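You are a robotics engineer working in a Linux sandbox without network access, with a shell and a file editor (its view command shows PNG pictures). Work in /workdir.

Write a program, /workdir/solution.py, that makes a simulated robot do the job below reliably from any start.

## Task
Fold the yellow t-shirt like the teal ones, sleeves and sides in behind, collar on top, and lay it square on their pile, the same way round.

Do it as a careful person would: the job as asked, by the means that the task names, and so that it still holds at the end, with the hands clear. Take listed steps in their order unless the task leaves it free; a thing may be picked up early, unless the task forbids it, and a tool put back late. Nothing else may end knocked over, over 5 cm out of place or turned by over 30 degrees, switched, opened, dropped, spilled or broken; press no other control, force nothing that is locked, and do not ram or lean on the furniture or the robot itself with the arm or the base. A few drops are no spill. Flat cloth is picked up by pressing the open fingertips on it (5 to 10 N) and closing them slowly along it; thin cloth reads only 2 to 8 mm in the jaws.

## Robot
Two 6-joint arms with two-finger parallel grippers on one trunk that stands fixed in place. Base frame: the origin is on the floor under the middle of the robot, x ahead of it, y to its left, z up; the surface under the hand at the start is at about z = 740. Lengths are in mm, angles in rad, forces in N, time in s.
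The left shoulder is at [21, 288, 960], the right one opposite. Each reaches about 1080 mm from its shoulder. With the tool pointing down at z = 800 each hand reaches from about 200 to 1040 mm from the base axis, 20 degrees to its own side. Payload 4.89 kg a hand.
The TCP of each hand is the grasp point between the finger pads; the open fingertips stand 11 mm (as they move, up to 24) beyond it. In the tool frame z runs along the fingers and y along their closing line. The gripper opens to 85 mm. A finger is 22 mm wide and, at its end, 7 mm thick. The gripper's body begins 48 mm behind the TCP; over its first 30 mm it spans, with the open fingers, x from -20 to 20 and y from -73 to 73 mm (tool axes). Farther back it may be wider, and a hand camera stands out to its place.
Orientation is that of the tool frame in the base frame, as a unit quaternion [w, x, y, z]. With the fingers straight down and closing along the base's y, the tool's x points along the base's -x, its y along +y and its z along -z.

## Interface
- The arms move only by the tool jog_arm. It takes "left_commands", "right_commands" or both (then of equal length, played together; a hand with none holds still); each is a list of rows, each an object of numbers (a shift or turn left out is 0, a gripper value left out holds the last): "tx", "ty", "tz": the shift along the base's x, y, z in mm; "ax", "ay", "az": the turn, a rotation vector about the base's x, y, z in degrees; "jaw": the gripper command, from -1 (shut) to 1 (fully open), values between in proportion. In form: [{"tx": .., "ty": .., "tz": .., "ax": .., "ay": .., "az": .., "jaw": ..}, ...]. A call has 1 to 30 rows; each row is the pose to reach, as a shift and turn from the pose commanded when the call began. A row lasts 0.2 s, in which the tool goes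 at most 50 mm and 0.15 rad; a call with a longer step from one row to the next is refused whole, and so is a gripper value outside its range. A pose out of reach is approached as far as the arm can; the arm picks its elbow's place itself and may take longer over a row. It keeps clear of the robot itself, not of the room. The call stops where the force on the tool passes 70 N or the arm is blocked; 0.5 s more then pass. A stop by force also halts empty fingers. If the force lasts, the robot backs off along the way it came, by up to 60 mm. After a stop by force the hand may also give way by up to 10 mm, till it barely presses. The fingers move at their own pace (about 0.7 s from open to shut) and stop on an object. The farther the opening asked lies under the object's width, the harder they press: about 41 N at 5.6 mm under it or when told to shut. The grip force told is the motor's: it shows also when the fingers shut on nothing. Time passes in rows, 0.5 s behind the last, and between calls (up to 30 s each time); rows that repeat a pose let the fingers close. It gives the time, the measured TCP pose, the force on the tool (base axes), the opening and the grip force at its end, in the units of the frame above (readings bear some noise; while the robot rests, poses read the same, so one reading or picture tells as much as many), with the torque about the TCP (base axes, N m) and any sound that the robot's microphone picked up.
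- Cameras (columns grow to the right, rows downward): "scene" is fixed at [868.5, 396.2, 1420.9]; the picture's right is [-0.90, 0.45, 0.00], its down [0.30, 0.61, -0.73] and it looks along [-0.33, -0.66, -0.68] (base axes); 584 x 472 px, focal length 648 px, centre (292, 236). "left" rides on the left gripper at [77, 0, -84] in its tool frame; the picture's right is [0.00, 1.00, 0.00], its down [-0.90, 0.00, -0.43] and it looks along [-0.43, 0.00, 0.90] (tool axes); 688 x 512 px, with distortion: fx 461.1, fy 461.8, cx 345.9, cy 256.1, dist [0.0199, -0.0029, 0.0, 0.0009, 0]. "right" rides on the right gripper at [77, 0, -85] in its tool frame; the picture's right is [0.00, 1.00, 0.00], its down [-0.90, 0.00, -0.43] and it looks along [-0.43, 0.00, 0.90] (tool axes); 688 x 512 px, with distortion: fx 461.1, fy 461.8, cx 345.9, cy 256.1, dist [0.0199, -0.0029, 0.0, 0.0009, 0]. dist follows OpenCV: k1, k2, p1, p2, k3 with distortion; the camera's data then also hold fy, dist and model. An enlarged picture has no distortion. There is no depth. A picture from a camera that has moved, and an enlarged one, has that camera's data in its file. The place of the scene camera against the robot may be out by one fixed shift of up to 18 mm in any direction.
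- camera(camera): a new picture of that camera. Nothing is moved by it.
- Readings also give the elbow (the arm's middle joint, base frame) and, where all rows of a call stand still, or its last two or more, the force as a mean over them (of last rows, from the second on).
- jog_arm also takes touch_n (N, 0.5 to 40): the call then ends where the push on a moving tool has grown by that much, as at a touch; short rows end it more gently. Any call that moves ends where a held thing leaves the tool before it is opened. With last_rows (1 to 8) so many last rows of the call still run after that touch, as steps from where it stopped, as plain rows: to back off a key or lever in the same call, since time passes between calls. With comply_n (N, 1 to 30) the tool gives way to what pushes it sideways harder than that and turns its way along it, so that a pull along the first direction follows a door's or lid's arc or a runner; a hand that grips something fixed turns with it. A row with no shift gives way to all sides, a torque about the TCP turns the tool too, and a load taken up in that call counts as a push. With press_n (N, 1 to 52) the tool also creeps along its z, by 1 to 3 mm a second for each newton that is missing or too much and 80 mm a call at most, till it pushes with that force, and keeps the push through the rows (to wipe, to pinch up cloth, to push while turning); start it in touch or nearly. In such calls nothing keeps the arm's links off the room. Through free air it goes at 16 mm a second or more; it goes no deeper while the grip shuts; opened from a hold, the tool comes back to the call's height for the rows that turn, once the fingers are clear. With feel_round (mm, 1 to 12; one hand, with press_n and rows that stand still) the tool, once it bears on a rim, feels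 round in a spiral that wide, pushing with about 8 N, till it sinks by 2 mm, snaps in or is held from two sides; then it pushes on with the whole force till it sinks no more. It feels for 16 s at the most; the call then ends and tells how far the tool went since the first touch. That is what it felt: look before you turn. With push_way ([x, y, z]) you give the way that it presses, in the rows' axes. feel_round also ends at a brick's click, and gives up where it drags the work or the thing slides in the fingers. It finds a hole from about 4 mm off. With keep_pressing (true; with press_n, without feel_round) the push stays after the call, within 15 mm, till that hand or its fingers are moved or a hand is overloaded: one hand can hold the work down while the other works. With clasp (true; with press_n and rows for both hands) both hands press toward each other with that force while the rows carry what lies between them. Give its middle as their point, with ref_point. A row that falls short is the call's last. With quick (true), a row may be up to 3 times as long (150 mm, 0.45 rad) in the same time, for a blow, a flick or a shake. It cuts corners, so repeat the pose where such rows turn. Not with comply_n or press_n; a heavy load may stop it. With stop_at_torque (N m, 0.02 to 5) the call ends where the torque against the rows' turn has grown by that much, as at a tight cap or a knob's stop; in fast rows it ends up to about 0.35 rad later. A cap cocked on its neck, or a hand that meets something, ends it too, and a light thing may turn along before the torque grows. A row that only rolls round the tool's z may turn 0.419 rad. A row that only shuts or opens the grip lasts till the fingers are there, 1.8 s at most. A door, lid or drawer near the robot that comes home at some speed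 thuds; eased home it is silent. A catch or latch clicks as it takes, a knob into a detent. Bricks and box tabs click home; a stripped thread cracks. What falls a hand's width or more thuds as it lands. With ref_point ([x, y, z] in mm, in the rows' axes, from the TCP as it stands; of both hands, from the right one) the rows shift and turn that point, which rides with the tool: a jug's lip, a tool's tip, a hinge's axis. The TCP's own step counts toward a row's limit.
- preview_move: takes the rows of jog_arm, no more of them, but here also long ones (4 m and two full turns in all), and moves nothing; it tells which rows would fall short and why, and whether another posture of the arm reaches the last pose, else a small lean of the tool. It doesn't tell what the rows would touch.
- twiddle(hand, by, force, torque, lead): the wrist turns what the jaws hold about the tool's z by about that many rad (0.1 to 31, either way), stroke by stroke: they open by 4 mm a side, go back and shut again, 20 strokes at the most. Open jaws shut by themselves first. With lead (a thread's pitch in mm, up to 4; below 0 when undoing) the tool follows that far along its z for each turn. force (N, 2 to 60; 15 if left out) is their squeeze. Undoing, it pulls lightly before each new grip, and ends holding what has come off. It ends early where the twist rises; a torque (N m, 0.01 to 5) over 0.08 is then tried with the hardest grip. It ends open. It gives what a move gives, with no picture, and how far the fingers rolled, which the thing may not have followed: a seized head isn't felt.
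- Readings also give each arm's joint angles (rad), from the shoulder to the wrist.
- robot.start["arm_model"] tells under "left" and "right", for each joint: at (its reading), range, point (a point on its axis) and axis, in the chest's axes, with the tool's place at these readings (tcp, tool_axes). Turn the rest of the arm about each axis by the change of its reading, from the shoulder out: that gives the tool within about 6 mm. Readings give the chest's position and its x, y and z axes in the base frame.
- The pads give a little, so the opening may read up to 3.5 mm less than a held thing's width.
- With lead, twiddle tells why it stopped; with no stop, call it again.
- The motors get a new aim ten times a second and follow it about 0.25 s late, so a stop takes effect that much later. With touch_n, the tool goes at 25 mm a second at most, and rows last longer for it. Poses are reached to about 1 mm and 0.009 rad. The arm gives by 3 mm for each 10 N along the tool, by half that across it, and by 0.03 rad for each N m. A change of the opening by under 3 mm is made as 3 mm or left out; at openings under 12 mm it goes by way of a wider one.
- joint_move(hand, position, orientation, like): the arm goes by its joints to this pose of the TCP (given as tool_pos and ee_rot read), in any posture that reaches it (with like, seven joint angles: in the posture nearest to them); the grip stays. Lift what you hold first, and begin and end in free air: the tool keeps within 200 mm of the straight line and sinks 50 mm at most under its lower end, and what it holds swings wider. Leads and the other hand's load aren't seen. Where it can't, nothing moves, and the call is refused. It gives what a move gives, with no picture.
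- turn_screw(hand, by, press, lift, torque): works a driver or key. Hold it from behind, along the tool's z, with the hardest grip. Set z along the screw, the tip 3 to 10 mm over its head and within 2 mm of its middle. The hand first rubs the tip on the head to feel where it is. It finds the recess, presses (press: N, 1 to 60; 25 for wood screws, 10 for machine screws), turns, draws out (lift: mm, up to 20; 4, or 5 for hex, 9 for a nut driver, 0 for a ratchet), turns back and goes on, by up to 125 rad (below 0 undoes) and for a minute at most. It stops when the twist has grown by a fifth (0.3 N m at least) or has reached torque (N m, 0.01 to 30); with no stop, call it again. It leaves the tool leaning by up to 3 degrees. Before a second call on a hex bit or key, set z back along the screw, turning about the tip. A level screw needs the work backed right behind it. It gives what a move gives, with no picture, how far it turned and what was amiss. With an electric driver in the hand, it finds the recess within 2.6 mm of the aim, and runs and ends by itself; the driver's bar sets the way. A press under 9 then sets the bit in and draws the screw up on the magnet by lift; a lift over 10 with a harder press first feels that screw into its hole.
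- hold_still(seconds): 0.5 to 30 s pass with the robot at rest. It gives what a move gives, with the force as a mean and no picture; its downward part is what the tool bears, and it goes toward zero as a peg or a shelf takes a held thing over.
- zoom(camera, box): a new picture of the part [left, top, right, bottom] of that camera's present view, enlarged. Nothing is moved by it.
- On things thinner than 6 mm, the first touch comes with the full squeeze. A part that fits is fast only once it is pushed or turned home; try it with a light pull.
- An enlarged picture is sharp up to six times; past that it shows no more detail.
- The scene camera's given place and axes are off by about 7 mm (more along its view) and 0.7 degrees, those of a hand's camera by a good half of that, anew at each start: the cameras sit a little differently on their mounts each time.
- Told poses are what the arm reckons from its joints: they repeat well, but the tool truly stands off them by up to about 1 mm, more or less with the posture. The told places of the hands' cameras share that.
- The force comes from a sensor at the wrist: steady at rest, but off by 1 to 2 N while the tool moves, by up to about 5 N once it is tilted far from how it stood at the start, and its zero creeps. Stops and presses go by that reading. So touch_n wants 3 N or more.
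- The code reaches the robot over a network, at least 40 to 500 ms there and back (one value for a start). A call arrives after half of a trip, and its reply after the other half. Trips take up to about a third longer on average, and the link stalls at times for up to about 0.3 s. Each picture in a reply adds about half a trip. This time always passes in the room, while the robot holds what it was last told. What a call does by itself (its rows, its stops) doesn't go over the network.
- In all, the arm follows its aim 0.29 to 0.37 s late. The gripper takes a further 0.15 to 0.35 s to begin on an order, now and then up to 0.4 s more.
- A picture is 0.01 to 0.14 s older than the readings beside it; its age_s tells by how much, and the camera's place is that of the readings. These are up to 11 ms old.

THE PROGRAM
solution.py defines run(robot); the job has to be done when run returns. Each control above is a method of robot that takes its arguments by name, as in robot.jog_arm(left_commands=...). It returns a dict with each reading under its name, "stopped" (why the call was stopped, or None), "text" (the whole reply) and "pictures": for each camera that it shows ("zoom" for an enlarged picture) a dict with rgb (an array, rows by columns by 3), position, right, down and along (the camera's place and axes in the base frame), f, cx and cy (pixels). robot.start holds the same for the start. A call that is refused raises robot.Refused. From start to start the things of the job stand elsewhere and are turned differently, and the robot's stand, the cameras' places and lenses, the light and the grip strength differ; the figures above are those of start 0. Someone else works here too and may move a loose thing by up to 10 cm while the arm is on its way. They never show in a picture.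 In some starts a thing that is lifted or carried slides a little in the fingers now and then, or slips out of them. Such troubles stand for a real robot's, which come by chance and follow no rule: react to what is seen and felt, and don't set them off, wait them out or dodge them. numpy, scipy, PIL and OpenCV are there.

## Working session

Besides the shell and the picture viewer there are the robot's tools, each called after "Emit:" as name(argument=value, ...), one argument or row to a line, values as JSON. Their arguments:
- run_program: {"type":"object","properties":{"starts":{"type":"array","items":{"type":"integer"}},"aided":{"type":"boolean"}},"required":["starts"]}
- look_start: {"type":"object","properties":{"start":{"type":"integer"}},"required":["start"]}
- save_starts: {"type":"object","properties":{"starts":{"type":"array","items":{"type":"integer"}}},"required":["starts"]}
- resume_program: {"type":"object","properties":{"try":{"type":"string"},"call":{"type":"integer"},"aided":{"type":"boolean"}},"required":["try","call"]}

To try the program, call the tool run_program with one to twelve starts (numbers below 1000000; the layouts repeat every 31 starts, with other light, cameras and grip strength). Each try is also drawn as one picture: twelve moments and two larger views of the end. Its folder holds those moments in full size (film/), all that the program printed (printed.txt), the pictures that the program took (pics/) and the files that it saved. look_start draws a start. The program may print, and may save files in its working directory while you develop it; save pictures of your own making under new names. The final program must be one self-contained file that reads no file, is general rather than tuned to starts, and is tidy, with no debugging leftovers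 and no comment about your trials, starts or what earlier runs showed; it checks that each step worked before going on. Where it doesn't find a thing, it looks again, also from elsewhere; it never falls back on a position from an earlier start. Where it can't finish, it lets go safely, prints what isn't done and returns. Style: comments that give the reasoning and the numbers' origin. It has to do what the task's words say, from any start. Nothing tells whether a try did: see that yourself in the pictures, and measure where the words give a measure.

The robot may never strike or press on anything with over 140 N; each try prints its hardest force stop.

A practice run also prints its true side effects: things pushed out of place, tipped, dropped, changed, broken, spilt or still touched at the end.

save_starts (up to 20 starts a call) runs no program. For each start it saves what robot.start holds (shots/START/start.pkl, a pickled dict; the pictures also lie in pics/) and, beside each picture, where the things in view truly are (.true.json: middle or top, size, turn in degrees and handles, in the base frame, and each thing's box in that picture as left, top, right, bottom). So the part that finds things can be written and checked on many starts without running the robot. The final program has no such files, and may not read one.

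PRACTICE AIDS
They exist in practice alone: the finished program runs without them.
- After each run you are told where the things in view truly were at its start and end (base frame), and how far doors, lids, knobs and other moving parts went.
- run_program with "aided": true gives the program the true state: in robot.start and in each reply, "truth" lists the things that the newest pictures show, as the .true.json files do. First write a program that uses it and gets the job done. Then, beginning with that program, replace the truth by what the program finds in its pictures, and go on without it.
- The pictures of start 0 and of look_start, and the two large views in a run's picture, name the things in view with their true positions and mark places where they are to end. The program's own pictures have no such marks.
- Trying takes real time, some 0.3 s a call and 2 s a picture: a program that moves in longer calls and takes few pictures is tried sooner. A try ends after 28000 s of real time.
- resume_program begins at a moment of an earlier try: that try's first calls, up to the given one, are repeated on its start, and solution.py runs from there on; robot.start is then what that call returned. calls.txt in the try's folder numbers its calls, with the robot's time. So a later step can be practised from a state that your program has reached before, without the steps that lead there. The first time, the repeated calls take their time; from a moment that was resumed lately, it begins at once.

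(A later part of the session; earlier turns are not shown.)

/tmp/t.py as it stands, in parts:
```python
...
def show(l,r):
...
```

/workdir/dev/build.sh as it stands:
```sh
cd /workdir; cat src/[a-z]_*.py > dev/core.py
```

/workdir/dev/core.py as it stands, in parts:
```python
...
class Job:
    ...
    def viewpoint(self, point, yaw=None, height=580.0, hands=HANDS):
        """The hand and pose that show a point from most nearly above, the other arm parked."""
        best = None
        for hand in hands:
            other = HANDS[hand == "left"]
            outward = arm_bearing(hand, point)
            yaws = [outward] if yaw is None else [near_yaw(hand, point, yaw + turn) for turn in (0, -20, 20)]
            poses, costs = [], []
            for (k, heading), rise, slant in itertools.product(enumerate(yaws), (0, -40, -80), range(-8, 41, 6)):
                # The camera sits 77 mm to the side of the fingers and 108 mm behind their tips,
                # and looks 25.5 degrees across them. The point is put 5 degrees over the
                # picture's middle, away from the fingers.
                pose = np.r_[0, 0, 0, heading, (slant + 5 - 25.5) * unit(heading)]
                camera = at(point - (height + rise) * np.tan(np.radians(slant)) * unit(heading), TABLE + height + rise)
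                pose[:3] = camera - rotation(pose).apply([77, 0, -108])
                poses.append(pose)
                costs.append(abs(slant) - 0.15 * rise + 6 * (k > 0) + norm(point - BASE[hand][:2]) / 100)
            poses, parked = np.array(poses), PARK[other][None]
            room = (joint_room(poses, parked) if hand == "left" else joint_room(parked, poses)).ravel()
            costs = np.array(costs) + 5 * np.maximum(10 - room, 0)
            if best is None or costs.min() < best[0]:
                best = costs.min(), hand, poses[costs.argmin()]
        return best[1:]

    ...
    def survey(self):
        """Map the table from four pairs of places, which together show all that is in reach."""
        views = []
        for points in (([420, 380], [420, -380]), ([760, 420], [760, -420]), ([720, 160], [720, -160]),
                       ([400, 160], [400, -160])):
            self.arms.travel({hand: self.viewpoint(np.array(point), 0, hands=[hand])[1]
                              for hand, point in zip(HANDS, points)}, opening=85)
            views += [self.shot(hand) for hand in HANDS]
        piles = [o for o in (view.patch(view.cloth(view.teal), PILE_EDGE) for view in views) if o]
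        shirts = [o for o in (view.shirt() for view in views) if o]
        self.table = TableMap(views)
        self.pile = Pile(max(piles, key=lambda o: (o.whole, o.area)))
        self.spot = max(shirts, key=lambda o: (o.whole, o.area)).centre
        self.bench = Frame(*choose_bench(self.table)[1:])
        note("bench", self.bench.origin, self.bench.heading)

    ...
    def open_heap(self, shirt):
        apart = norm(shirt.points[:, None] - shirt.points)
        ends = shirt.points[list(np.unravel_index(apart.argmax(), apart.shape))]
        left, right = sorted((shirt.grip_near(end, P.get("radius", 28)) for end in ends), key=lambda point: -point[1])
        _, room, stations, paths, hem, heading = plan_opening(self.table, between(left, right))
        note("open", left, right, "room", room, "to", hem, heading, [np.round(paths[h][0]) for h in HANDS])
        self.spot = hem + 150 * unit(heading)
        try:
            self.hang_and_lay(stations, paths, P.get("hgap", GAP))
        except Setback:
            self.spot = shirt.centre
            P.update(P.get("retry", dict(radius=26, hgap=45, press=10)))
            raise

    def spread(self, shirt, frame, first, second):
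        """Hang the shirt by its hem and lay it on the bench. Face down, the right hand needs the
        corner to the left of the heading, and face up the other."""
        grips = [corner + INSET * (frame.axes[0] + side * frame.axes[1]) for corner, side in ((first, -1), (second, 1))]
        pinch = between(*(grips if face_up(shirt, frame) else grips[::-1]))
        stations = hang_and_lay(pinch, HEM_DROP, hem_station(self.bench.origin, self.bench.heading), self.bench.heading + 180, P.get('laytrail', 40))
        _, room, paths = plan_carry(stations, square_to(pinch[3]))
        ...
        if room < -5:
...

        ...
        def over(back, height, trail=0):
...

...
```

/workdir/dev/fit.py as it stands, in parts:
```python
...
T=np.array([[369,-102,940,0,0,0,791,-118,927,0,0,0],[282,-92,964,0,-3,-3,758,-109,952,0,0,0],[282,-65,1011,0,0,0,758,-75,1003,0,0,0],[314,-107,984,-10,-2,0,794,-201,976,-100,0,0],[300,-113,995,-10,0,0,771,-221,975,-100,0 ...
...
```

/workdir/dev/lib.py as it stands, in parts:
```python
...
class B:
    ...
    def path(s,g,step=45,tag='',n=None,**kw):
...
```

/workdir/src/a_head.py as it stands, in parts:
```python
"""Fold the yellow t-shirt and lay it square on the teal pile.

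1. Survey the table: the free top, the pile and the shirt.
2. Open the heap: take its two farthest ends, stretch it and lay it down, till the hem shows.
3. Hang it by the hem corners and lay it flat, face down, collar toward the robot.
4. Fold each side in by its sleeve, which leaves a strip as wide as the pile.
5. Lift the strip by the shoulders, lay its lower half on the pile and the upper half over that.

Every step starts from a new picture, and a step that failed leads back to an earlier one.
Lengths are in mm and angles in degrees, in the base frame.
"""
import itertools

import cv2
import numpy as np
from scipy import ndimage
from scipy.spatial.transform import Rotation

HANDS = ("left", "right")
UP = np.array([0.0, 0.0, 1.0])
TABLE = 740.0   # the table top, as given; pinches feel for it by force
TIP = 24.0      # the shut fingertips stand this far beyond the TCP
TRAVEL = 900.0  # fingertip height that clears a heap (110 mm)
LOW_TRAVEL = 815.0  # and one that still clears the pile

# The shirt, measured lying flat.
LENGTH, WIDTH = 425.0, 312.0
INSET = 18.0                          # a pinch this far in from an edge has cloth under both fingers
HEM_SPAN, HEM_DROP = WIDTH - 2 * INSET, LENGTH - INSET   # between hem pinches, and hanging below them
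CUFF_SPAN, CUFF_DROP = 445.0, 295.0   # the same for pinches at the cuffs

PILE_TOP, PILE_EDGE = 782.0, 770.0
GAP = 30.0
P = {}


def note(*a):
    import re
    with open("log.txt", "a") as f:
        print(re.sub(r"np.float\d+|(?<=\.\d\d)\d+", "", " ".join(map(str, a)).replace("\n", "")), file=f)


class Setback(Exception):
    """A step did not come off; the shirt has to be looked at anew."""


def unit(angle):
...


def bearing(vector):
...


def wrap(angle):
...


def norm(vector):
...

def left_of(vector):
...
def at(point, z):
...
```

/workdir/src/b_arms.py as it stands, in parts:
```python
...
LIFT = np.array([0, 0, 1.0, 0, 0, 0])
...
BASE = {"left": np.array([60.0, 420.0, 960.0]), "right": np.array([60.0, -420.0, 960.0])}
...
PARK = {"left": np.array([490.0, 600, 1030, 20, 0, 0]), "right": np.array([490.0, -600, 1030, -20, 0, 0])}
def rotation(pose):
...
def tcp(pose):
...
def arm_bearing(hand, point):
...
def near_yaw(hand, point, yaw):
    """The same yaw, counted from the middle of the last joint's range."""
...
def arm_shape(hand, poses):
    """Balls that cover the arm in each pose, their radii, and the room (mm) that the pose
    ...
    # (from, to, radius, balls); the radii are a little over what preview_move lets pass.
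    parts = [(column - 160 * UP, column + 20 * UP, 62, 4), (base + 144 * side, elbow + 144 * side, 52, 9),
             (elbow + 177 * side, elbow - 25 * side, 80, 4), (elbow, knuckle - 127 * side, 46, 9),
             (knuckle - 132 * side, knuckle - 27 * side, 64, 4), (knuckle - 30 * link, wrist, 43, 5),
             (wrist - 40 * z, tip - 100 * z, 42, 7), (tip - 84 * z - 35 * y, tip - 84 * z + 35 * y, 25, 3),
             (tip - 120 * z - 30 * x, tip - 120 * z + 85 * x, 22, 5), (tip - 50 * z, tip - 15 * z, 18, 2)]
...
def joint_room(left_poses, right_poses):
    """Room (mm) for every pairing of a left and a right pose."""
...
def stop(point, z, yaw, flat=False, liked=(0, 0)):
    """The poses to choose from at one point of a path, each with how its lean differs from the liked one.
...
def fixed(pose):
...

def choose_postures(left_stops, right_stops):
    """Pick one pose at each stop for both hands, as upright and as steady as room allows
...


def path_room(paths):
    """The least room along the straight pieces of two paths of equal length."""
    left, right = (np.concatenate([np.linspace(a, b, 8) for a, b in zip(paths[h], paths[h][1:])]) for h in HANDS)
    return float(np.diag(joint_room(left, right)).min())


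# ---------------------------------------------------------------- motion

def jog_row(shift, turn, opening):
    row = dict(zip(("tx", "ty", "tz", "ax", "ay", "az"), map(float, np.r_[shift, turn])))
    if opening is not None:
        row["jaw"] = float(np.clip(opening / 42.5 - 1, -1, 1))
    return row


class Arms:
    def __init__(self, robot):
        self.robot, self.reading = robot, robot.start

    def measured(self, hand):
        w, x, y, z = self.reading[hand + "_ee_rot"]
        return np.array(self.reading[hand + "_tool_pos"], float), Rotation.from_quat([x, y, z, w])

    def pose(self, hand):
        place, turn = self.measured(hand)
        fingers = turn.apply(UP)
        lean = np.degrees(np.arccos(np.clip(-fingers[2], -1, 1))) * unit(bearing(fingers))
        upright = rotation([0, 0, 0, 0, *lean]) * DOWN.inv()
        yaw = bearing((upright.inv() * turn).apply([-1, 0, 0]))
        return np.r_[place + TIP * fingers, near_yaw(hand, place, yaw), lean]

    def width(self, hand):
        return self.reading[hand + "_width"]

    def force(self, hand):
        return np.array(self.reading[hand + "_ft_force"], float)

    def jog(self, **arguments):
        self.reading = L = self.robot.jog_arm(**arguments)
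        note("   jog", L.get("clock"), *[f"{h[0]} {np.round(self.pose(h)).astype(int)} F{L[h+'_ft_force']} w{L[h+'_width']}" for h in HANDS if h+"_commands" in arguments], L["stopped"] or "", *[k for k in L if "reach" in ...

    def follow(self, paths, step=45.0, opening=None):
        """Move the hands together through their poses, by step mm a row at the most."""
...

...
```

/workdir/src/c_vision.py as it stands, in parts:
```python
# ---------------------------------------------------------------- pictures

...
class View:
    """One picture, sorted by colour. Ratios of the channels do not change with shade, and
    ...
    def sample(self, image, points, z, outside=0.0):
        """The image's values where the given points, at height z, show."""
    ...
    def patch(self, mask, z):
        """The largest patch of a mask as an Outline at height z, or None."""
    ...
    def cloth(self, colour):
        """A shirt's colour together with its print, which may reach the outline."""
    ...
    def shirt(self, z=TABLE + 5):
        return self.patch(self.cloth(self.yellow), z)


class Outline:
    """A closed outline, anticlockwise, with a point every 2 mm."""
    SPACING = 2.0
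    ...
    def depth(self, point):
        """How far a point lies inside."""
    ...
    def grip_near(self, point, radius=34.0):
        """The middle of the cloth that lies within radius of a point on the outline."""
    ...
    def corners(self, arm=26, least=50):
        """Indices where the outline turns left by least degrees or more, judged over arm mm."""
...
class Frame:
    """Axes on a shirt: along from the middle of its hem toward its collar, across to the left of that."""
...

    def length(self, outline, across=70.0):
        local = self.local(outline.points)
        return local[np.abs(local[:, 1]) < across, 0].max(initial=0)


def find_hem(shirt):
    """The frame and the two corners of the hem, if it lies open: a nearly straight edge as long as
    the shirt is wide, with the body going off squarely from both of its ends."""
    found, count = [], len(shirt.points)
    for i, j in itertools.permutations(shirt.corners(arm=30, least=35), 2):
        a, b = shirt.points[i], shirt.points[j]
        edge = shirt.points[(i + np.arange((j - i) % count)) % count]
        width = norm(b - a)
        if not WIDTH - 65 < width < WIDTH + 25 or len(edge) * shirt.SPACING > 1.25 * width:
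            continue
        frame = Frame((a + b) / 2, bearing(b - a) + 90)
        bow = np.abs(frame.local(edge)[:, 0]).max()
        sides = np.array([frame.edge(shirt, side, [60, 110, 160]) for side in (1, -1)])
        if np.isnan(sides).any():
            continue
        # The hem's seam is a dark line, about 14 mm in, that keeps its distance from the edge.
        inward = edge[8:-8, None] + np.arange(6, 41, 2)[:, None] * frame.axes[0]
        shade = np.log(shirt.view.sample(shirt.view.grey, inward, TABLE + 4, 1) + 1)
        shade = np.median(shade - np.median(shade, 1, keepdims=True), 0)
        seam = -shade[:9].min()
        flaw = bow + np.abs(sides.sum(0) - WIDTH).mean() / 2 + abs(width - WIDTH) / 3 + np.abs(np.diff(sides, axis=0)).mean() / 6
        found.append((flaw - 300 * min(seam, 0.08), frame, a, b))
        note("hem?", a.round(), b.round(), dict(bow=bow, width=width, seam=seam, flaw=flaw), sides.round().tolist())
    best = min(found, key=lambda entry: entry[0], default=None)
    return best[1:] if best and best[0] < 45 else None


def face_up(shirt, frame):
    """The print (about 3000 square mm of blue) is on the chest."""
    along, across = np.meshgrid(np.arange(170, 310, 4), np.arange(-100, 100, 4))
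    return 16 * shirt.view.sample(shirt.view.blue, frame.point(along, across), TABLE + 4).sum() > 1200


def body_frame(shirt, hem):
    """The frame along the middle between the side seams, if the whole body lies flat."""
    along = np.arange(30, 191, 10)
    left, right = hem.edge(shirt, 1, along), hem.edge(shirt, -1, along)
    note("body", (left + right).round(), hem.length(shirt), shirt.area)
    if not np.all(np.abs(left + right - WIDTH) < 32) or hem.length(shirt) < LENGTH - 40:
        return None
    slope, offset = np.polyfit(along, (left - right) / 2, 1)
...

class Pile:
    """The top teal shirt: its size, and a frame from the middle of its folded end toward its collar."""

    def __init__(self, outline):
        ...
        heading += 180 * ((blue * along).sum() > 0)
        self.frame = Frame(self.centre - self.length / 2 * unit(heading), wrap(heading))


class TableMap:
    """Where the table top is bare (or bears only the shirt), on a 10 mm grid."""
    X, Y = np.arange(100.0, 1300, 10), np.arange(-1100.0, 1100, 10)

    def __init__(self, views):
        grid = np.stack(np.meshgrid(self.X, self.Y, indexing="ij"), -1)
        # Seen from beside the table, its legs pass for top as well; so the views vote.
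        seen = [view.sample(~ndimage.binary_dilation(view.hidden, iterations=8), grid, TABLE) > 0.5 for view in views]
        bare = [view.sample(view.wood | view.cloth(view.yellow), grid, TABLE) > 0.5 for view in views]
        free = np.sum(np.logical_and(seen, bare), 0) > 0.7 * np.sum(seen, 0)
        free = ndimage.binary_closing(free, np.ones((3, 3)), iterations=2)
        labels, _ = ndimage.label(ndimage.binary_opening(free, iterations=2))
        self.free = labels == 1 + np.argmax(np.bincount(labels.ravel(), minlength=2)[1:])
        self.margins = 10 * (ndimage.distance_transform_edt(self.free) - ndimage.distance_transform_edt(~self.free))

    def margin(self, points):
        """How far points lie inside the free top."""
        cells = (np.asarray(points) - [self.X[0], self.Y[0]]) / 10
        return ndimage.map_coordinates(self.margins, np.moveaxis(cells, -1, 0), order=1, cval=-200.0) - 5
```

```bash
cd /workdir; cp -r src src_old016; python - <<'E'
s=open('src/a_head.py').read()
a=s.index('class Setback')
s='''"""Fold the yellow t-shirt and lay it square on the teal pile.

1. Survey the table: the free top, the pile and the shirt.
2. Open the heap: hang it by two far ends, stretch it and lay it down, till the hem shows.
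3. Hang it by the hem corners and lay it flat, face down, collar toward the robot.
4. Turn each side in by its cuff and hem corner, then turn the hem up to the shoulders.
5. Lift the packet by that fold and lay it on the pile, which turns it face up.

Every step is chosen from a new picture, so one that failed is repeated or leads back to an
earlier one. Lengths are in mm and angles in degrees, in the base frame.
"""
import collections
import contextlib
import itertools

import cv2
import numpy as np
from scipy import ndimage
from scipy.spatial.transform import Rotation

HANDS = ("left", "right")
UP = np.array([0.0, 0.0, 1.0])
TABLE = 740.0       # the table top, as given; pinches feel for it by force
TIP = 24.0          # the shut fingertips stand this far beyond the TCP
TRAVEL = 900.0      # fingertip height that clears a heap (110 mm)
LOW_TRAVEL = 815.0  # and one that still clears the pile

# The shirt, measured lying flat.
LENGTH, WIDTH = 425.0, 312.0
INSET = 18.0  # a pinch this far in from an edge has cloth under both fingers
HEM_SPAN, HEM_DROP = WIDTH - 2 * INSET, LENGTH - INSET  # between hem pinches, and hanging below them
CUFF_SPAN, CUFF_DROP = 445.0, 295.0                     # the same for pinches at the cuffs

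# The pile: two folded shirts of 21 mm each. From above, its outline is that of the upper one's
# rounded sides, halfway up that shirt.
PILE_TOP, PILE_EDGE = TABLE + 42, TABLE + 30
P = {}  # DEV


def note(*a):  # DEV
    import re  # DEV
    with open("log.txt", "a") as f:  # DEV
        print(re.sub(r"np.float\\d+|(?<=\\.\\d\\d)\\d+", "", " ".join(map(str, a)).replace("\\n", "")), file=f)  # DEV


'''+s[a:]
open('src/a_head.py','w').write(s)

s=open('src/b_arms.py').read()
s=s.replace("(base + 144 * side, elbow + 144 * side, 52, 9)","(base + 144 * side, elbow + 144 * side, 56, 9)")
s=s.replace("(wrist - 40 * z, tip - 100 * z, 42, 7)","(wrist - 58 * z, tip - 100 * z, 43, 7)")
a=s.index('def choose_postures'); b=s.index('# ---------------------------------------------------------------- motion')
s=s[:a]+'''def path_room(paths):
    """The least room along the straight pieces of two paths of equal length."""
    pieces = zip(*([np.linspace(a, b, 6) for a, b in zip(paths[h], paths[h][1:] or paths[h])] for h in HANDS))
    return float(min(np.diag(joint_room(left, right)).min() for left, right in pieces))


Plan = collections.namedtuple("Plan", "cost room paths")


def cheapest(plans):
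    return min(plans, key=lambda plan: plan[0])


def choose_postures(left_stops, right_stops):
    """Pick one pose at each stop for both hands, as near the liked lean and as steady as room allows
    (dynamic programming)."""
    total, back = None, []
    for k, (left, right) in enumerate(zip(left_stops, right_stops)):
        room = joint_room(left, right)
        cost = (norm(left[:, 6:])[:, None] + norm(right[:, 6:])) * 0.4
        cost += 1.5 * np.maximum(15 - room, 0) + 20 * np.maximum(-room, 0)
        if k:
            change = [norm(now[:, None, 6:] - before[k - 1][:, 6:])
                      for now, before in ((left, left_stops), (right, right_stops))]
            change = [size * (0.1 + size / 80) for size in change]
            by_left = change[0][:, :, None] + total
            by_right = by_left.min(1)[:, None, :] + change[1]
            back.append((by_left.argmin(1), by_right.argmin(2)))
            cost += by_right.min(2)
        total = cost
    picks = [np.unravel_index(total.argmin(), total.shape)]
    for from_left, from_right in back[::-1]:
        i, j = picks[0]
        picks.insert(0, (from_left[i, from_right[i, j]], from_right[i, j]))
    paths = {"left": [s[i, :6] for s, (i, _) in zip(left_stops, picks)],
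             "right": [s[j, :6] for s, (_, j) in zip(right_stops, picks)]}
    room = path_room(paths)
    return Plan(float(total.min()) + 10 * max(-room, 0), room, paths)


'''+s[b:]
a=s.index('    def force(self'); b=s.index('    def jog(self')
s=s[:a]+'''    def holds(self, hand):
        """Pinched cloth reads 2 to 8 mm, empty jaws 0."""
        return 0.6 < self.width(hand) < 15

'''+s[b:]
a=s.index('    def follow(self')
s=s[:a]+'''    def follow(self, paths, step=45.0, opening=None, **options):
        """Move the hands together through their poses, by step mm a row at the most."""
        rows = {hand: [self.pose(hand)] for hand in paths}
        for poses in zip(*paths.values()):
            count = 1
            for hand, pose in zip(paths, poses):
                last = rows[hand][-1]
                turn = np.hypot(pose[3] - last[3], norm(pose[4:] - last[4:]))
                # A row may turn 8.6 degrees; leaning also swings the TCP about the fingertips.
                count = max(count, np.ceil(norm(tcp(pose) - tcp(last)) / step), np.ceil(turn / 7.5))
            for hand, pose in zip(paths, poses):
                rows[hand] += list(np.linspace(rows[hand][-1], pose, int(count) + 1)[1:])
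        while len(rows[hand]) > 1:
            sent = {hand: np.array(poses[:31]) for hand, poses in rows.items()}
            held = [hand for hand in paths if self.holds(hand)]
            self.jog(**options, **{hand + "_commands": [
                jog_row(tcp(pose) - tcp(poses[0]), (rotation(pose) * rotation(poses[0]).inv()).as_rotvec(degrees=True), opening)
                for pose in poses[1:]] for hand, poses in sent.items()})
            off = np.max([norm(poses[:, :3] - self.pose(hand)[:3]) for hand, poses in sent.items()], 0)
            if self.reading["stopped"] and "touch_n" in options:
                return
            if self.reading["stopped"] and not all(map(self.holds, held)):
                # The cloth left a hand. The path ends over free table, so it is still the way to put it down.
                return self.follow({hand: poses[min(off.argmin() + 1, len(poses) - 1):] for hand, poses in rows.items()}, step)
            if self.reading["stopped"] or off[-1] > 15:
                raise Setback("a move fell short: " + (self.reading["stopped"] or "out of reach"))
            rows = {hand: poses[30:] for hand, poses in rows.items()}

    def set_jaws(self, openings):
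        self.jog(**{hand + "_commands": [jog_row(np.zeros(3), np.zeros(3), opening)] for hand, opening in openings.items()})

    def withdraw(self, hands):
        """Draw the fingers back out of the cloth: along their length where there is room, else upward."""
        now = {hand: self.pose(hand) for hand in HANDS}
        options = []
        for share in (1, 0.5, 0, -0.5):
            goal = dict(now)
            for hand in hands:
                back = -45 * share * rotation(now[hand]).apply(UP)[:2]
                goal[hand] = now[hand] + np.r_[back, 60, 0, 0, 0]
            options.append((max(3 - path_room({hand: [now[hand], goal[hand]] for hand in HANDS}), 0) - share, goal))
        self.follow({hand: [cheapest(options)[1][hand]] for hand in hands})

    def ways(self, goal):
        """Paths to the goal that keep the hands over the things, from the most direct on."""
        now = {hand: self.pose(hand) for hand in HANDS}
        ways = [[]] if all(norm(now[h][:2] - goal[h][:2]) < 40 for h in HANDS) else []
        for height in (TRAVEL, LOW_TRAVEL):
            start, end = ({h: np.r_[p[h][:2], max(p[h][2], height), p[h][3:]] for h in HANDS} for p in (now, goal))
            ways.append([start, end])
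            for hand, other in (HANDS, HANDS[::-1]):
                ways.append([start, {hand: end[hand], other: start[other]}, end])
                ways.append([start, {hand: start[hand], other: PARK[other]}, {hand: end[hand], other: PARK[other]}, end])
            ways.append([start, PARK, end])
        return [{h: [p[h] for p in [now] + way + [goal]] for h in HANDS} for way in ways]

    def travel(self, goals, opening):
        """Bring the empty hands to poses; a hand without one is parked. Where the robot finds
        less room than the arm model did, it stops short, and the next best way is taken from there."""
        for attempt in range(3):
            ways = self.ways({**PARK, **goals})
            ways.sort(key=lambda paths: -min(path_room(paths), 10) // 3)
            try:
                return self.follow({hand: path[1:] for hand, path in ways[attempt].items()}, opening=opening)
            except Setback:
                if self.reading["stopped"] or attempt == 2:
                    raise


'''
open('src/b_arms.py','w').write(s)

s=open('src/c_vision.py').read()
s=s.replace('''    def length(self, outline, across=70.0):
        local = self.local(outline.points)
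        return local[np.abs(local[:, 1]) < across, 0].max(initial=0)
''','''    def ends(self, outline, across=0.0, reach=70.0):
        """Where the outline begins and ends along a lane that reaches to both sides of across."""
        local = self.local(outline.points)
        along = local[np.abs(local[:, 1] - across) < reach, 0]
        return (along.min(), along.max()) if len(along) else (np.nan, np.nan)

    def widths(self, outline, along):
        return self.edge(outline, 1, along) + self.edge(outline, -1, along)

    def centred(self, outline, along):
        """This frame, moved onto the line midway between the outline's sides."""
        slope, offset = np.polyfit(along, (self.edge(outline, 1, along) - self.edge(outline, -1, along)) / 2, 1)
        return Frame(self.point(0, offset), self.heading + np.degrees(np.arctan(slope)))
''')
a=s.index('def find_hem'); b=s.index('class Pile')
s=s[:a]+'''def find_hem(shirt):
    """The frame and the two corners of the hem, if it lies open: a nearly straight edge as long as
    the shirt is wide, with a seam along it and the body going off squarely from both of its ends."""
    found, count = [], len(shirt.points)
    for i, j in itertools.permutations(shirt.corners(arm=30, least=35), 2):
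        a, b = shirt.points[i], shirt.points[j]
        edge = shirt.points[(i + np.arange((j - i) % count)) % count]
        width = norm(b - a)
        if not WIDTH - 65 < width < WIDTH + 25 or len(edge) * shirt.SPACING > 1.25 * width:
            continue
        frame = Frame((a + b) / 2, bearing(b - a) + 90)
        bow = np.abs(frame.local(edge)[:, 0]).max()
        sides = np.array([frame.edge(shirt, side, [60, 110, 160]) for side in (1, -1)])
        if np.isnan(sides).any():
            continue
        # The seam is a line about 14 mm in, 10 to 20 % darker than the cloth, that keeps its distance from the edge.
        inward = edge[8:-8, None] + np.arange(6, 41, 2)[:, None] * frame.axes[0]
        shade = np.log(shirt.view.sample(shirt.view.grey, inward, TABLE + 4, 1) + 1)
        seam = -np.median(shade - np.median(shade, 1, keepdims=True), 0)[:9].min()
        flaw = bow + np.abs(sides.sum(0) - WIDTH).mean() / 2 + abs(width - WIDTH) / 3 + np.abs(np.diff(sides, axis=0)).mean() / 6
        found.append((flaw - 600 * np.clip(seam - 0.05, 0, 0.07), frame, a, b))
        note("hem?", a.round(), b.round(), dict(bow=bow, width=width, seam=seam, flaw=flaw), sides.round().tolist())  # DEV
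    return cheapest(found)[1:] if found and cheapest(found)[0] < 33 else None


def print_area(shirt, frame, along, z):
    """How much of the print (about 3000 square mm of blue on the chest) shows between two distances along."""
    grid = np.meshgrid(np.arange(*along, 4), np.arange(-80, 80, 4))
    return 16 * shirt.view.sample(shirt.view.blue, frame.point(*grid), z).sum()


def face_up(shirt, hem):
    return print_area(shirt, hem, (170, 310), TABLE + 4) > 1200


def body_frame(shirt, hem):
    """The frame midway between the side seams, if the shirt lies flat: full width from the hem to the
    armpits, full length (but for a hem that is turned up), and both sleeves out."""
    along = np.arange(30, 191, 10)
    note("body", hem.widths(shirt, along).round(), hem.ends(shirt), shirt.area)  # DEV
    if not (np.all(np.abs(hem.widths(shirt, along) - WIDTH) < 30) and hem.ends(shirt)[1] > LENGTH - 40):
        return None
    frame = hem.centred(shirt, along)
    sleeves = [frame.edge(shirt, side, 310, reach=70)[0] for side in (1, -1)]
    note("sleeves", sleeves)  # DEV
    return frame if min(sleeves) > WIDTH / 2 + 30 else None


'''+s[b:]
s=s.replace('''        self.frame = Frame(self.centre - self.length / 2 * unit(heading), wrap(heading))
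''','''        self.frame = Frame(self.centre - self.length / 2 * unit(heading), wrap(heading))

    def covers(self, point, margin):
        along, across = self.frame.local(point)
        return abs(along - self.length / 2) < self.length / 2 + margin and abs(across) < self.width / 2 + margin

    def faults(self, shirt):
        """What keeps a shirt that lies on the pile from being neat. The task allows 25 mm in size and
        at the edges and 15 mm sticking out; a few mm less here leaves room for the camera's error."""
        near, far = self.frame.ends(shirt, reach=150)
        sides = np.array([self.frame.edge(shirt, side, np.linspace(near + 20, far - 45, 12)) for side in (1, -1)])
        usual, most = np.median(sides, 1), sides.max(1)
        # The rounded sides of the teal shirts reach about 5 mm beyond the outline that they show.
        length, width = self.length + 10, self.width + 10
        offsets = np.r_[near + 5, far + 5 - length, usual - width / 2, most - width / 2]
        teal = shirt.view.patch(shirt.view.teal, PILE_EDGE - 10)
        found = {
            "its size differs from the pile's": max(abs(far - near - length), abs(usual.sum() - width), most.sum() - width) > 21,
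            "its edges are off the pile's": np.abs(offsets).max() > 20 or teal and min(map(shirt.depth, teal.points)) < -35,
            "something sticks out": np.abs(sides - usual[:, None]).max() > 14,
            "its front is not on top, the way round of the pile": print_area(shirt, self.frame, (0, 110), PILE_TOP + 20) < 1800,
        }
        note("RESULT", np.round([near, far]), sides.round().tolist(), offsets.round(), "size", round(far - near - length), round(usual.sum() - width), round(most.sum() - width), "print", print_area(shirt, self.frame, (0, 110), PILE_TOP + 20), "teal", teal and min(map(shirt.depth, teal.points)))  # DEV
        return [fault for fault, present in found.items() if present]
''')
s=s.rstrip()+'''

    def outdated(self, view):
        """Whether the pile shows where the table was bare: someone has moved it."""
        clear = np.stack(np.meshgrid(self.X, self.Y, indexing="ij"), -1)[self.margins > 25]
        return view.sample(view.teal, clear, PILE_EDGE).sum() > 15


'''
open('src/c_vision.py','w').write(s)
E
cat > src/d_plan.py <<'E'
# ---------------------------------------------------------------- paths with cloth
# A track is one hand's way: a point, a height, a turn and a liked lean for each stop.
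# A two-handed carry is a list of stations [x, y, z, line, span, trail]: the middle between the
# fingertips, the bearing from the right hand to the left (90 is side by side), their distance,
# and how far the fingers should lean toward the left of that line.

SIDE = {"left": 1.0, "right": -1.0}
UPRIGHT = np.zeros(2)


def station(middle, z, line, span, trail=0.0):
    return np.r_[middle[:2], z, 90.0 + wrap(line - 90.0), span, trail]


def between(left, right, z=TABLE):
    return station((left + right) / 2, z, bearing(left - right), norm((left - right)[:2]))


def hand_point(place, hand):
    return place[:2] + SIDE[hand] * place[4] / 2 * unit(place[3])


def square_to(line, slack=0):
    """Yaws at which the jaws close at right angles to a line, then those up to slack degrees off that."""
    return [line + off + turn for off in sorted(range(-slack, slack + 1, 30), key=abs) for turn in (0, 180)]


def yaw_options(hand, track, yaws):
    """The stops of a track that begins with a pinch, for the two best of the yaws that it may begin with."""
    options = []
    for rank, yaw in enumerate(yaws):
        yaw = near_yaw(hand, track[0][0], yaw)
        stops = [stop(point, z, yaw + turn, k == 0, liked) for k, (point, z, turn, liked) in enumerate(track)]
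        costs = [(0.4 * norm(s[:, 6:]) + 5 * np.maximum(15 - arm_shape(hand, s)[2], 0)).min() for s in stops]
        options.append((costs[0] + sum(costs) + 5 * (rank // 2), stops))
    return [stops for _, stops in sorted(options, key=lambda option: option[0])[:2]]


def plan_tracks(tracks, yaws=None, begin=None):
    """Postures for hands that start with a pinch at one of the yaws, or in the poses begin.
    A hand without a track is parked."""
    options = {hand: [[fixed(PARK[hand])] * max(map(len, tracks.values()))] for hand in HANDS}
    for hand, track in tracks.items():
        options[hand] = yaw_options(hand, track, yaws) if begin is None else [
            [fixed(begin[hand])] + [stop(point, z, begin[hand][3] + turn, False, liked) for point, z, turn, liked in track[1:]]]
    plan = cheapest(itertools.starmap(choose_postures, itertools.product(*options.values())))
    return plan._replace(paths={hand: plan.paths[hand] for hand in tracks})


def plan_carry(stations, yaws=None, begin=None):
    """The hands turn with their line, so that the cloth is not wrung."""
    return plan_tracks({hand: [(hand_point(s, hand), s[2], s[3] - stations[0][3], s[5] * unit(s[3] + 90))
                               for s in stations] for hand in HANDS}, yaws, begin)


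def arc(start, end, way, height, count):
    """The track that turns a point of the cloth over like a page and lets go at a height. It is lower than
    a half circle, so that it does not drag the rest. Coming down, the fingers lean back along the cloth
    (the bearing way), so that the pinched bit is laid down and not left standing."""
    radius = norm(end - start) / 2
    return [(start + (1 - np.cos(t)) / 2 * (end - start), TABLE + 0.82 * radius * np.sin(t) + height * t / np.pi,
             0, 42 * max(-np.cos(t), 0) ** 0.5 * unit(way)) for t in np.linspace(0, np.pi, count)]


def plan_fold(moves, way, height, count=9):
    """Turn one point over, or two together; each move is a start and an end."""
    plans = []
    for hands in itertools.permutations(HANDS, len(moves)):
        tracks = {hand: arc(start, end, way, height, count) for hand, (start, end) in zip(hands, moves)}
        if len(moves) == 1 or abs(wrap(bearing(tracks["left"][0][0] - tracks["right"][0][0]) - 90)) < 130:
            plans.append(plan_tracks(tracks, square_to(way + 90)))
    return cheapest(plans)


def side_move(frame, side, along, across, half):
    """The start and end of a point that is mirrored in a fold at half from the shirt's middle."""
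    return frame.point(along, side * across), frame.point(along, side * (2 * half - across))


LAYING = 7  # the last so many stations of hang_and_lay are the slope


def hang_and_lay(pinch, drop, end, way, lean=0.0):
    """Stations that lift cloth till it hangs drop mm long, spread it (from the third station to the
    fourth) and lay it down at 45 degrees along the bearing way, to finish at the station end."""
    hang = station(end[:2] - (drop + 50) * unit(way), TABLE + drop + 25, *end[3:5])
    rise, raised = pinch.copy(), pinch + 0.3 * (hang - pinch)
    rise[2], raised[2] = TABLE + 0.45 * drop, hang[2] + 30
    stations = [pinch, rise, np.r_[raised[:4], pinch[4], 0], np.r_[raised[:4], end[4], 0]]
    return stations + lay_from(stations[-1], drop, end, way, lean)[1:]


def lay_from(raised, drop, end, way, lean=0.0):
    hang = station(end[:2] - (drop + 50) * unit(way), TABLE + drop + 25, *end[3:5])
    trail = -lean * unit(way) @ unit(end[3] + 90)
    slope = [(drop * k, drop * k * 0.88 + 3 * (1 - k), trail * max(0, 0.7 - k)) for k in (1, 0.8, 0.6, 0.4, 0.2)]
    return list(np.linspace(raised, hang, 2 + int(abs(hang[3] - raised[3]) / 30))) + [
        station(end[:2] - back * unit(way), TABLE + height, *end[3:5], lean)
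        for back, height, lean in slope + [(25, 26, trail), (0, 14, trail)]]


def plan_stacking(packet, frame, pile):
    """Lift the packet by its fold, which lies at the origin of frame, and lay it on the pile, collar end
    first. The hands leave in the direction of its collar and arrive from that of the pile's, so it turns over."""
    inset, length = P.get("below", 16), frame.ends(packet)[1]
    reach = frame.widths(packet, 30)[0] / 2 - P.get("inside", 22)
    drop, line = length - inset, pile.frame.heading + 90

    def over_pile(back, height, trail=0.0):
        return station(pile.frame.point((pile.length - length) / 2 + inset + back + P.get("shift", 0), 0), PILE_TOP + height, line, 2 * reach, -trail)

    def over_packet(along, z, trail=0.0):
        return station(frame.point(inset + along, 0), z, frame.heading - 90, 2 * reach, trail)

    # Leaning toward the collar, the lower finger gets under the rounded fold and takes all its layers.
    tilt, trail = P.get("tilt", 20), P.get("trail", 30)
    lift = [over_packet(0, TABLE + 17, tilt), over_packet(0.25 * drop, TABLE + 0.55 * drop, tilt / 2)]
    carry = np.linspace(over_packet(0.7 * drop, PILE_TOP + drop + 30), over_pile(drop + 30, drop + 30), 4)
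    lay = [over_pile(drop + 25, drop - 3), over_pile(drop - 10, drop - 25), over_pile(0.6 * drop, 0.62 * drop, trail / 2),
           over_pile(0.25 * drop, 0.3 * drop + 12, trail), over_pile(0, P.get("h3", 22), trail)]
    return plan_carry([*lift, *carry, *lay], square_to(lift[0][3]))


def plan_fetch(point, z, bench):
    """With one hand, lift the shirt clear by a point and trail it out slantwise across the bench."""
    plans = []
    for hand in HANDS:
        start, end = bench.point(360, SIDE[hand] * 170), bench.point(20, -SIDE[hand] * 120)
        track = [(point, z), (point, z + 220), ((point + start) / 2, TABLE + 540), (start, TABLE + 500),
                 ((start + end) / 2, TABLE + 230), (end, TABLE + 18)]
        plans.append(plan_tracks({hand: [(*place, 0, UPRIGHT) for place in track]}, square_to(arm_bearing(hand, point), 60)))
    return cheapest(plans)


# ---------------------------------------------------------------- where to work

def strain(hand, points):
    """A quick guess at how awkward points on the table are: a hand stands upright from
    400 to 860 mm from its arm's base."""
    distance = norm(points - BASE[hand][:2])
    return np.maximum(distance - 860, 0) ** 2 / 200 + np.maximum(400 - distance, 0) ** 2 / 200


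class Sites:
    """Candidate places for the shirt on the table: the middle of its hem and the bearing of its collar."""

    def __init__(self, table, headings):
        x, y, heading = np.meshgrid(np.arange(300, 1001, 20), np.arange(-700, 601, 20), headings)
        self.table, self.hem, self.heading = table, np.c_[x.ravel(), y.ravel()].astype(float), heading.ravel()

    def point(self, along, across):
        up = unit(self.heading)
        return self.hem + (along * up + across * left_of(up)).T

    def crowding(self, outline, wanted):
        """Cost of an outline (one half of it, as along and across) coming nearer than wanted to anything."""
        rim = np.concatenate([np.linspace(a, b, 4) for a, b in zip(outline, outline[1:])])
        margin = np.min([self.table.margin(self.point(s, sign * v)) for s, v in rim for sign in (1, 0, -1)], 0)
        return np.maximum(wanted - margin, 0) ** 2 / 30

    def best(self, cost, count):
        """The cheapest places that differ from each other, each as its cost and its frame."""
        picks = []
        for k in np.argsort(cost)[:3000]:
            if all(norm(self.hem[k] - self.hem[j]) + 3 * abs(self.heading[k] - self.heading[j]) > 55 for j in picks):
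                picks.append(k)
                if len(picks) == count:
                    break
        return [(cost[k], Frame(self.hem[k], self.heading[k])) for k in picks]


def hem_station(frame, turn=-90, span=HEM_SPAN):
    """The pinches on a hem. With the usual turn, the right hand has the corner left of the heading."""
    return station(frame.point(INSET, 0), TABLE, frame.heading + turn, span)


def folding_effort(frame, count):
    """What it costs the arms to fold a shirt that lies in this frame."""
    plans = [plan_fold([side_move(frame, side, 24, 140, 88), side_move(frame, side, 315, 215, 93)],
                       frame.heading + 90 * side, 20, count) for side in (1, -1)]
    plans.append(plan_fold([(frame.point(INSET, v), frame.point(LENGTH - 40, v)) for v in (65, -65)],
                           frame.heading + 180, 26, count))
    return sum(plan.cost for plan in plans)


def choose_bench(table):
    """Where to lay the shirt for folding: face down with the collar toward the robot, so that
    turning the folded shirt over brings its collar to the far side, as on the pile."""
    sites = Sites(table, np.arange(100, 261, 10))
    cost = sites.crowding([(0, 0), (0, 160), (250, 165), (270, 225), (370, 240), (LENGTH + 15, 90), (LENGTH + 15, 0)], 45)
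    for hand in HANDS:
        cost += strain(hand, sites.point(INSET, -SIDE[hand] * HEM_SPAN / 2))
        cost += strain(hand, sites.point(LENGTH - 40, -SIDE[hand] * 65))
    for side in (1, -1):
        corner, cuff = sites.point(24, side * 140), sites.point(315, side * 215)
        cost += np.minimum(strain("left", corner) + strain("right", cuff), strain("left", cuff) + strain("right", corner))
    rated = []
    for guess, frame in sites.best(cost + 0.1 * np.abs(sites.heading - 180), 10):
        end = hem_station(frame)
        guess += plan_carry(lay_from(end, HEM_DROP, end, frame.heading + 180)[:-8:-3], square_to(end[3])).cost
        if not rated or guess < cheapest(rated)[0]:
            rated.append((guess + 0.5 * folding_effort(frame, 5), frame))
    note("benches", *[(round(c), f.origin, f.heading) for c, f in sorted(rated, key=lambda entry: entry[0])[:3]])  # DEV
    return cheapest(rated)[1]


def swap_ends(table, pinch, span, drop, by_hem):
    """Where to lay the shirt so that its hem runs toward the robot and either hand can take either corner,
    which leaves free which side is down afterward. Gives a few costs, end stations and ways of laying."""
    sites = Sites(table, np.r_[np.arange(-140, -39, 10), np.arange(40, 141, 10)])
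    cost = sites.crowding([(-15, 0), (-15, 160), (150, 160)], 45)
    cost += sites.crowding([(150, 160), (drop - 40, 165), (drop + 30, CUFF_SPAN / 2), (drop + 30, 0)], 15)
    cost += sum(strain(hand, sites.point(INSET, side * HEM_SPAN / 2)) for hand in HANDS for side in (1, -1))
    bisector = np.mean([np.degrees(np.arctan2(*(sites.hem - BASE[hand][:2]).T[::-1])) for hand in HANDS], 0)
    cost += (np.abs(wrap(sites.heading - bisector)) - 90) ** 2 / 20
    first, last = (drop + 50, INSET) if by_hem else (-40, drop + 10)
    ends = []
    for turn in (90, -90):
        line = 90 + wrap(sites.heading + turn - 90)
        extra = np.maximum(np.abs(line - 90) - 110, 0) * 20 + np.abs(line - pinch[3]) * 0.05
        for hand, along in itertools.product(HANDS, (first, last)):
            extra += 0.3 * strain(hand, sites.point(along, SIDE[hand] * np.sign(turn) * span / 2))
        for guess, frame in sites.best(cost + extra, 10):
            for grip in (hem_station(frame, 90), hem_station(frame, -90)):
                guess += plan_carry([grip], square_to(grip[3])).cost
            ends.append((guess, station(frame.point(last, 0), TABLE, frame.heading + turn, span), frame.heading + 180 * by_hem))
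    return sorted(ends, key=lambda entry: entry[0])[:4]


def plan_swap(table, pinch, span, drop, by_hem):
    """The plan, the end station and the way of the best such laying."""
    options = []
    for guess, end, way in swap_ends(table, pinch, span, drop, by_hem):
        plan = plan_carry(hang_and_lay(pinch, drop, end, way), square_to(pinch[3], 0 if by_hem else 60))
        options.append((guess + 0.3 * plan.cost, plan, end, way))
    return cheapest(options)[1:]


E
cat > src/e_job.py <<'E'
# ---------------------------------------------------------------- the job

class Job:
    STEPS = 48  # seven do the job; the rest are for doing things again

    def __init__(self, robot):
        self.robot, self.arms = robot, Arms(robot)
        self.table = self.pile = self.bench = None
        self.spot = None      # where the shirt is to be looked for
        self.folding = None   # its frame, once it has lain flat
        self.line = None      # the station where it was last let go, while it is being opened
        self.folds = self.misses = 0

    # ------------------------------------------------------------ looking

    def shot(self, camera):
        return View(self.robot.camera(camera=camera)["pictures"][camera])

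    @staticmethod
    def viewpoint(point, yaw=None, height=580.0, hands=HANDS):
        """The hand and pose that show a point from most nearly above, the other arm parked."""
        options = []
        for hand in hands:
            yaws = [arm_bearing(hand, point)] if yaw is None else [near_yaw(hand, point, yaw + turn) for turn in (0, -20, 20)]
            poses, costs = [], []
            for (k, heading), rise, slant in itertools.product(enumerate(yaws), (0, -40, -80), range(-8, 41, 6)):
                # The camera sits 77 mm to the side of the fingers and 108 mm behind their tips,
                # and looks 25.5 degrees across them. The point is put 5 degrees over the
                # picture's middle, away from the fingers.
                pose = np.r_[0, 0, 0, heading, (slant + 5 - 25.5) * unit(heading)]
                camera = at(point - (height + rise) * np.tan(np.radians(slant)) * unit(heading), TABLE + height + rise)
                pose[:3] = camera - rotation(pose).apply([77, 0, -108])
                poses.append(pose)
                costs.append(abs(slant) - 0.15 * rise + 6 * (k > 0) + norm(point - BASE[hand][:2]) / 100)
            poses = np.array(poses)
            room = joint_room(*(poses if h == hand else PARK[h][None] for h in HANDS)).ravel()
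            costs = np.array(costs) + 5 * np.maximum(10 - room, 0)
            options.append((costs.min(), hand, poses[costs.argmin()]))
        return cheapest(options)[1:]

    def look(self, point, yaw=None, height=580.0):
        hand, pose = self.viewpoint(point, yaw, height)
        self.arms.travel({hand: pose}, opening=85)
        return self.shot(hand)

    def survey(self):
        """Map the table from four pairs of places, which together show all that is in reach."""
        views = []
        for x, y in ((420, 380), (760, 420), (720, 160), (400, 160)):
            self.arms.travel({hand: self.viewpoint(np.array([x, SIDE[hand] * y]), 0, hands=[hand])[1]
                              for hand in HANDS}, opening=85)
            views += [self.shot(hand) for hand in HANDS]
        piles = [outline for outline in (view.pile() for view in views) if outline]
        shirts = [outline for outline in (view.shirt() for view in views) if outline]
        if not shirts or not (piles or self.pile):
            raise Setback("the yellow shirt or the teal pile is not in view")
        if piles and not (self.pile and self.ground(shirts[0].centre, 100) > TABLE):
            self.pile = Pile(max(piles, key=lambda outline: (outline.whole, outline.area)))
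        self.spot = max(shirts, key=lambda outline: (outline.whole, outline.area)).centre
        self.table = TableMap(views)
        self.bench = choose_bench(self.table)
        note("bench", self.bench.origin, self.bench.heading, "pile", self.pile.centre)  # DEV

    def find_pile(self):
        """Measure the pile from close above; again, if it is not where it was."""
        for _ in range(3):
            outline = self.look(self.pile.centre, height=500).pile()
            if outline is None:
                break
            before, self.pile = self.pile, Pile(outline)
            note("pile", self.pile.centre, self.pile.frame.heading, self.pile.length, self.pile.width)  # DEV
            if norm(self.pile.centre - before.centre) < 40:
                return
        self.table = None
        raise Setback("the pile is not where it was")

    def ground(self, point, margin=15):
        return PILE_TOP if self.pile.covers(point, margin) else TABLE

    def find_shirt(self):
        """The shirt's outline. While it is being folded, the picture is lined up with it."""
        for _ in range(2):
            if self.ground(self.spot) > TABLE:
                view = self.look(self.spot, height=480)
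                shirt = view.shirt(PILE_TOP + 12)
            else:
                view = self.look(self.spot, self.folding and self.folding.heading + 180)
                shirt = view.shirt()
            if shirt is None or self.table.outdated(view):
                self.table = None
                raise Setback("the table is not as it was")
            moved, self.spot = norm(shirt.centre - self.spot), shirt.centre
            if moved < (90 if shirt.whole else 30):
                break
        note("shirt", shirt.centre.round(), round(shirt.area), shirt.whole)  # DEV
        return shirt

    # ------------------------------------------------------------ handling cloth

    def pinch(self, plan, gap=30.0):
        """Press the open fingertips on the cloth where a plan begins and close them along it.
        After a miss they take a wider bite and press harder."""
        note("plan", round(plan.cost), round(plan.room), {h: [np.round(p[k]).astype(int).tolist() for k in (0, -1)] for h, p in plan.paths.items()})  # DEV
        if plan.room < -12:  # the arm model is about that much on the safe side
            raise Setback("the arms have no room for the next step")
        gap, force = gap + 9 * min(self.misses, 3), 10 if self.misses else 7
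        self.arms.travel({hand: path[0] + 45 * LIFT for hand, path in plan.paths.items()}, opening=gap)
        self.arms.follow({hand: [path[0] + 7 * LIFT] for hand, path in plan.paths.items()}, step=25, touch_n=10)
        rows = [jog_row(np.zeros(3), np.zeros(3), gap * share) for share in (1, 1, 0.5, 0)]
        self.arms.jog(press_n=force, push_way=[0, 0, -1], **{hand + "_commands": rows for hand in plan.paths})
        # Less than 1.3 mm is one layer at the very tips, which does not bear the shirt.
        if not all(1.3 < self.arms.width(hand) < 15 for hand in plan.paths):
            self.misses += 1
            raise Setback("a pinch took no cloth")
        self.misses = 0

    def release(self, hands):
        """Open just enough to free the cloth without pushing it about."""
        self.arms.set_jaws({hand: min(self.arms.width(hand) + 20, 85) for hand in hands})
        self.arms.withdraw(hands)

    def carry(self, paths, step, first=1):
        """Follow paths with the pinched cloth and let go at their end. Tells whether the grips held."""
        self.arms.follow({hand: path[first:] for hand, path in paths.items()}, step)
        held = all(map(self.arms.holds, paths))
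        self.release(paths)
        note("held", held)  # DEV
        return held

    def let_go(self):
        """Lower what the hands still hold, and free them."""
        poses = {hand: self.arms.pose(hand) for hand in HANDS if self.arms.width(hand) < 15}
        if poses:
            with contextlib.suppress(Setback):
                self.arms.follow({hand: [pose - max(pose[2] - LOW_TRAVEL, 0) * LIFT] for hand, pose in poses.items()}, step=25)
            with contextlib.suppress(Setback):
                self.release(poses)

    def stretch(self):
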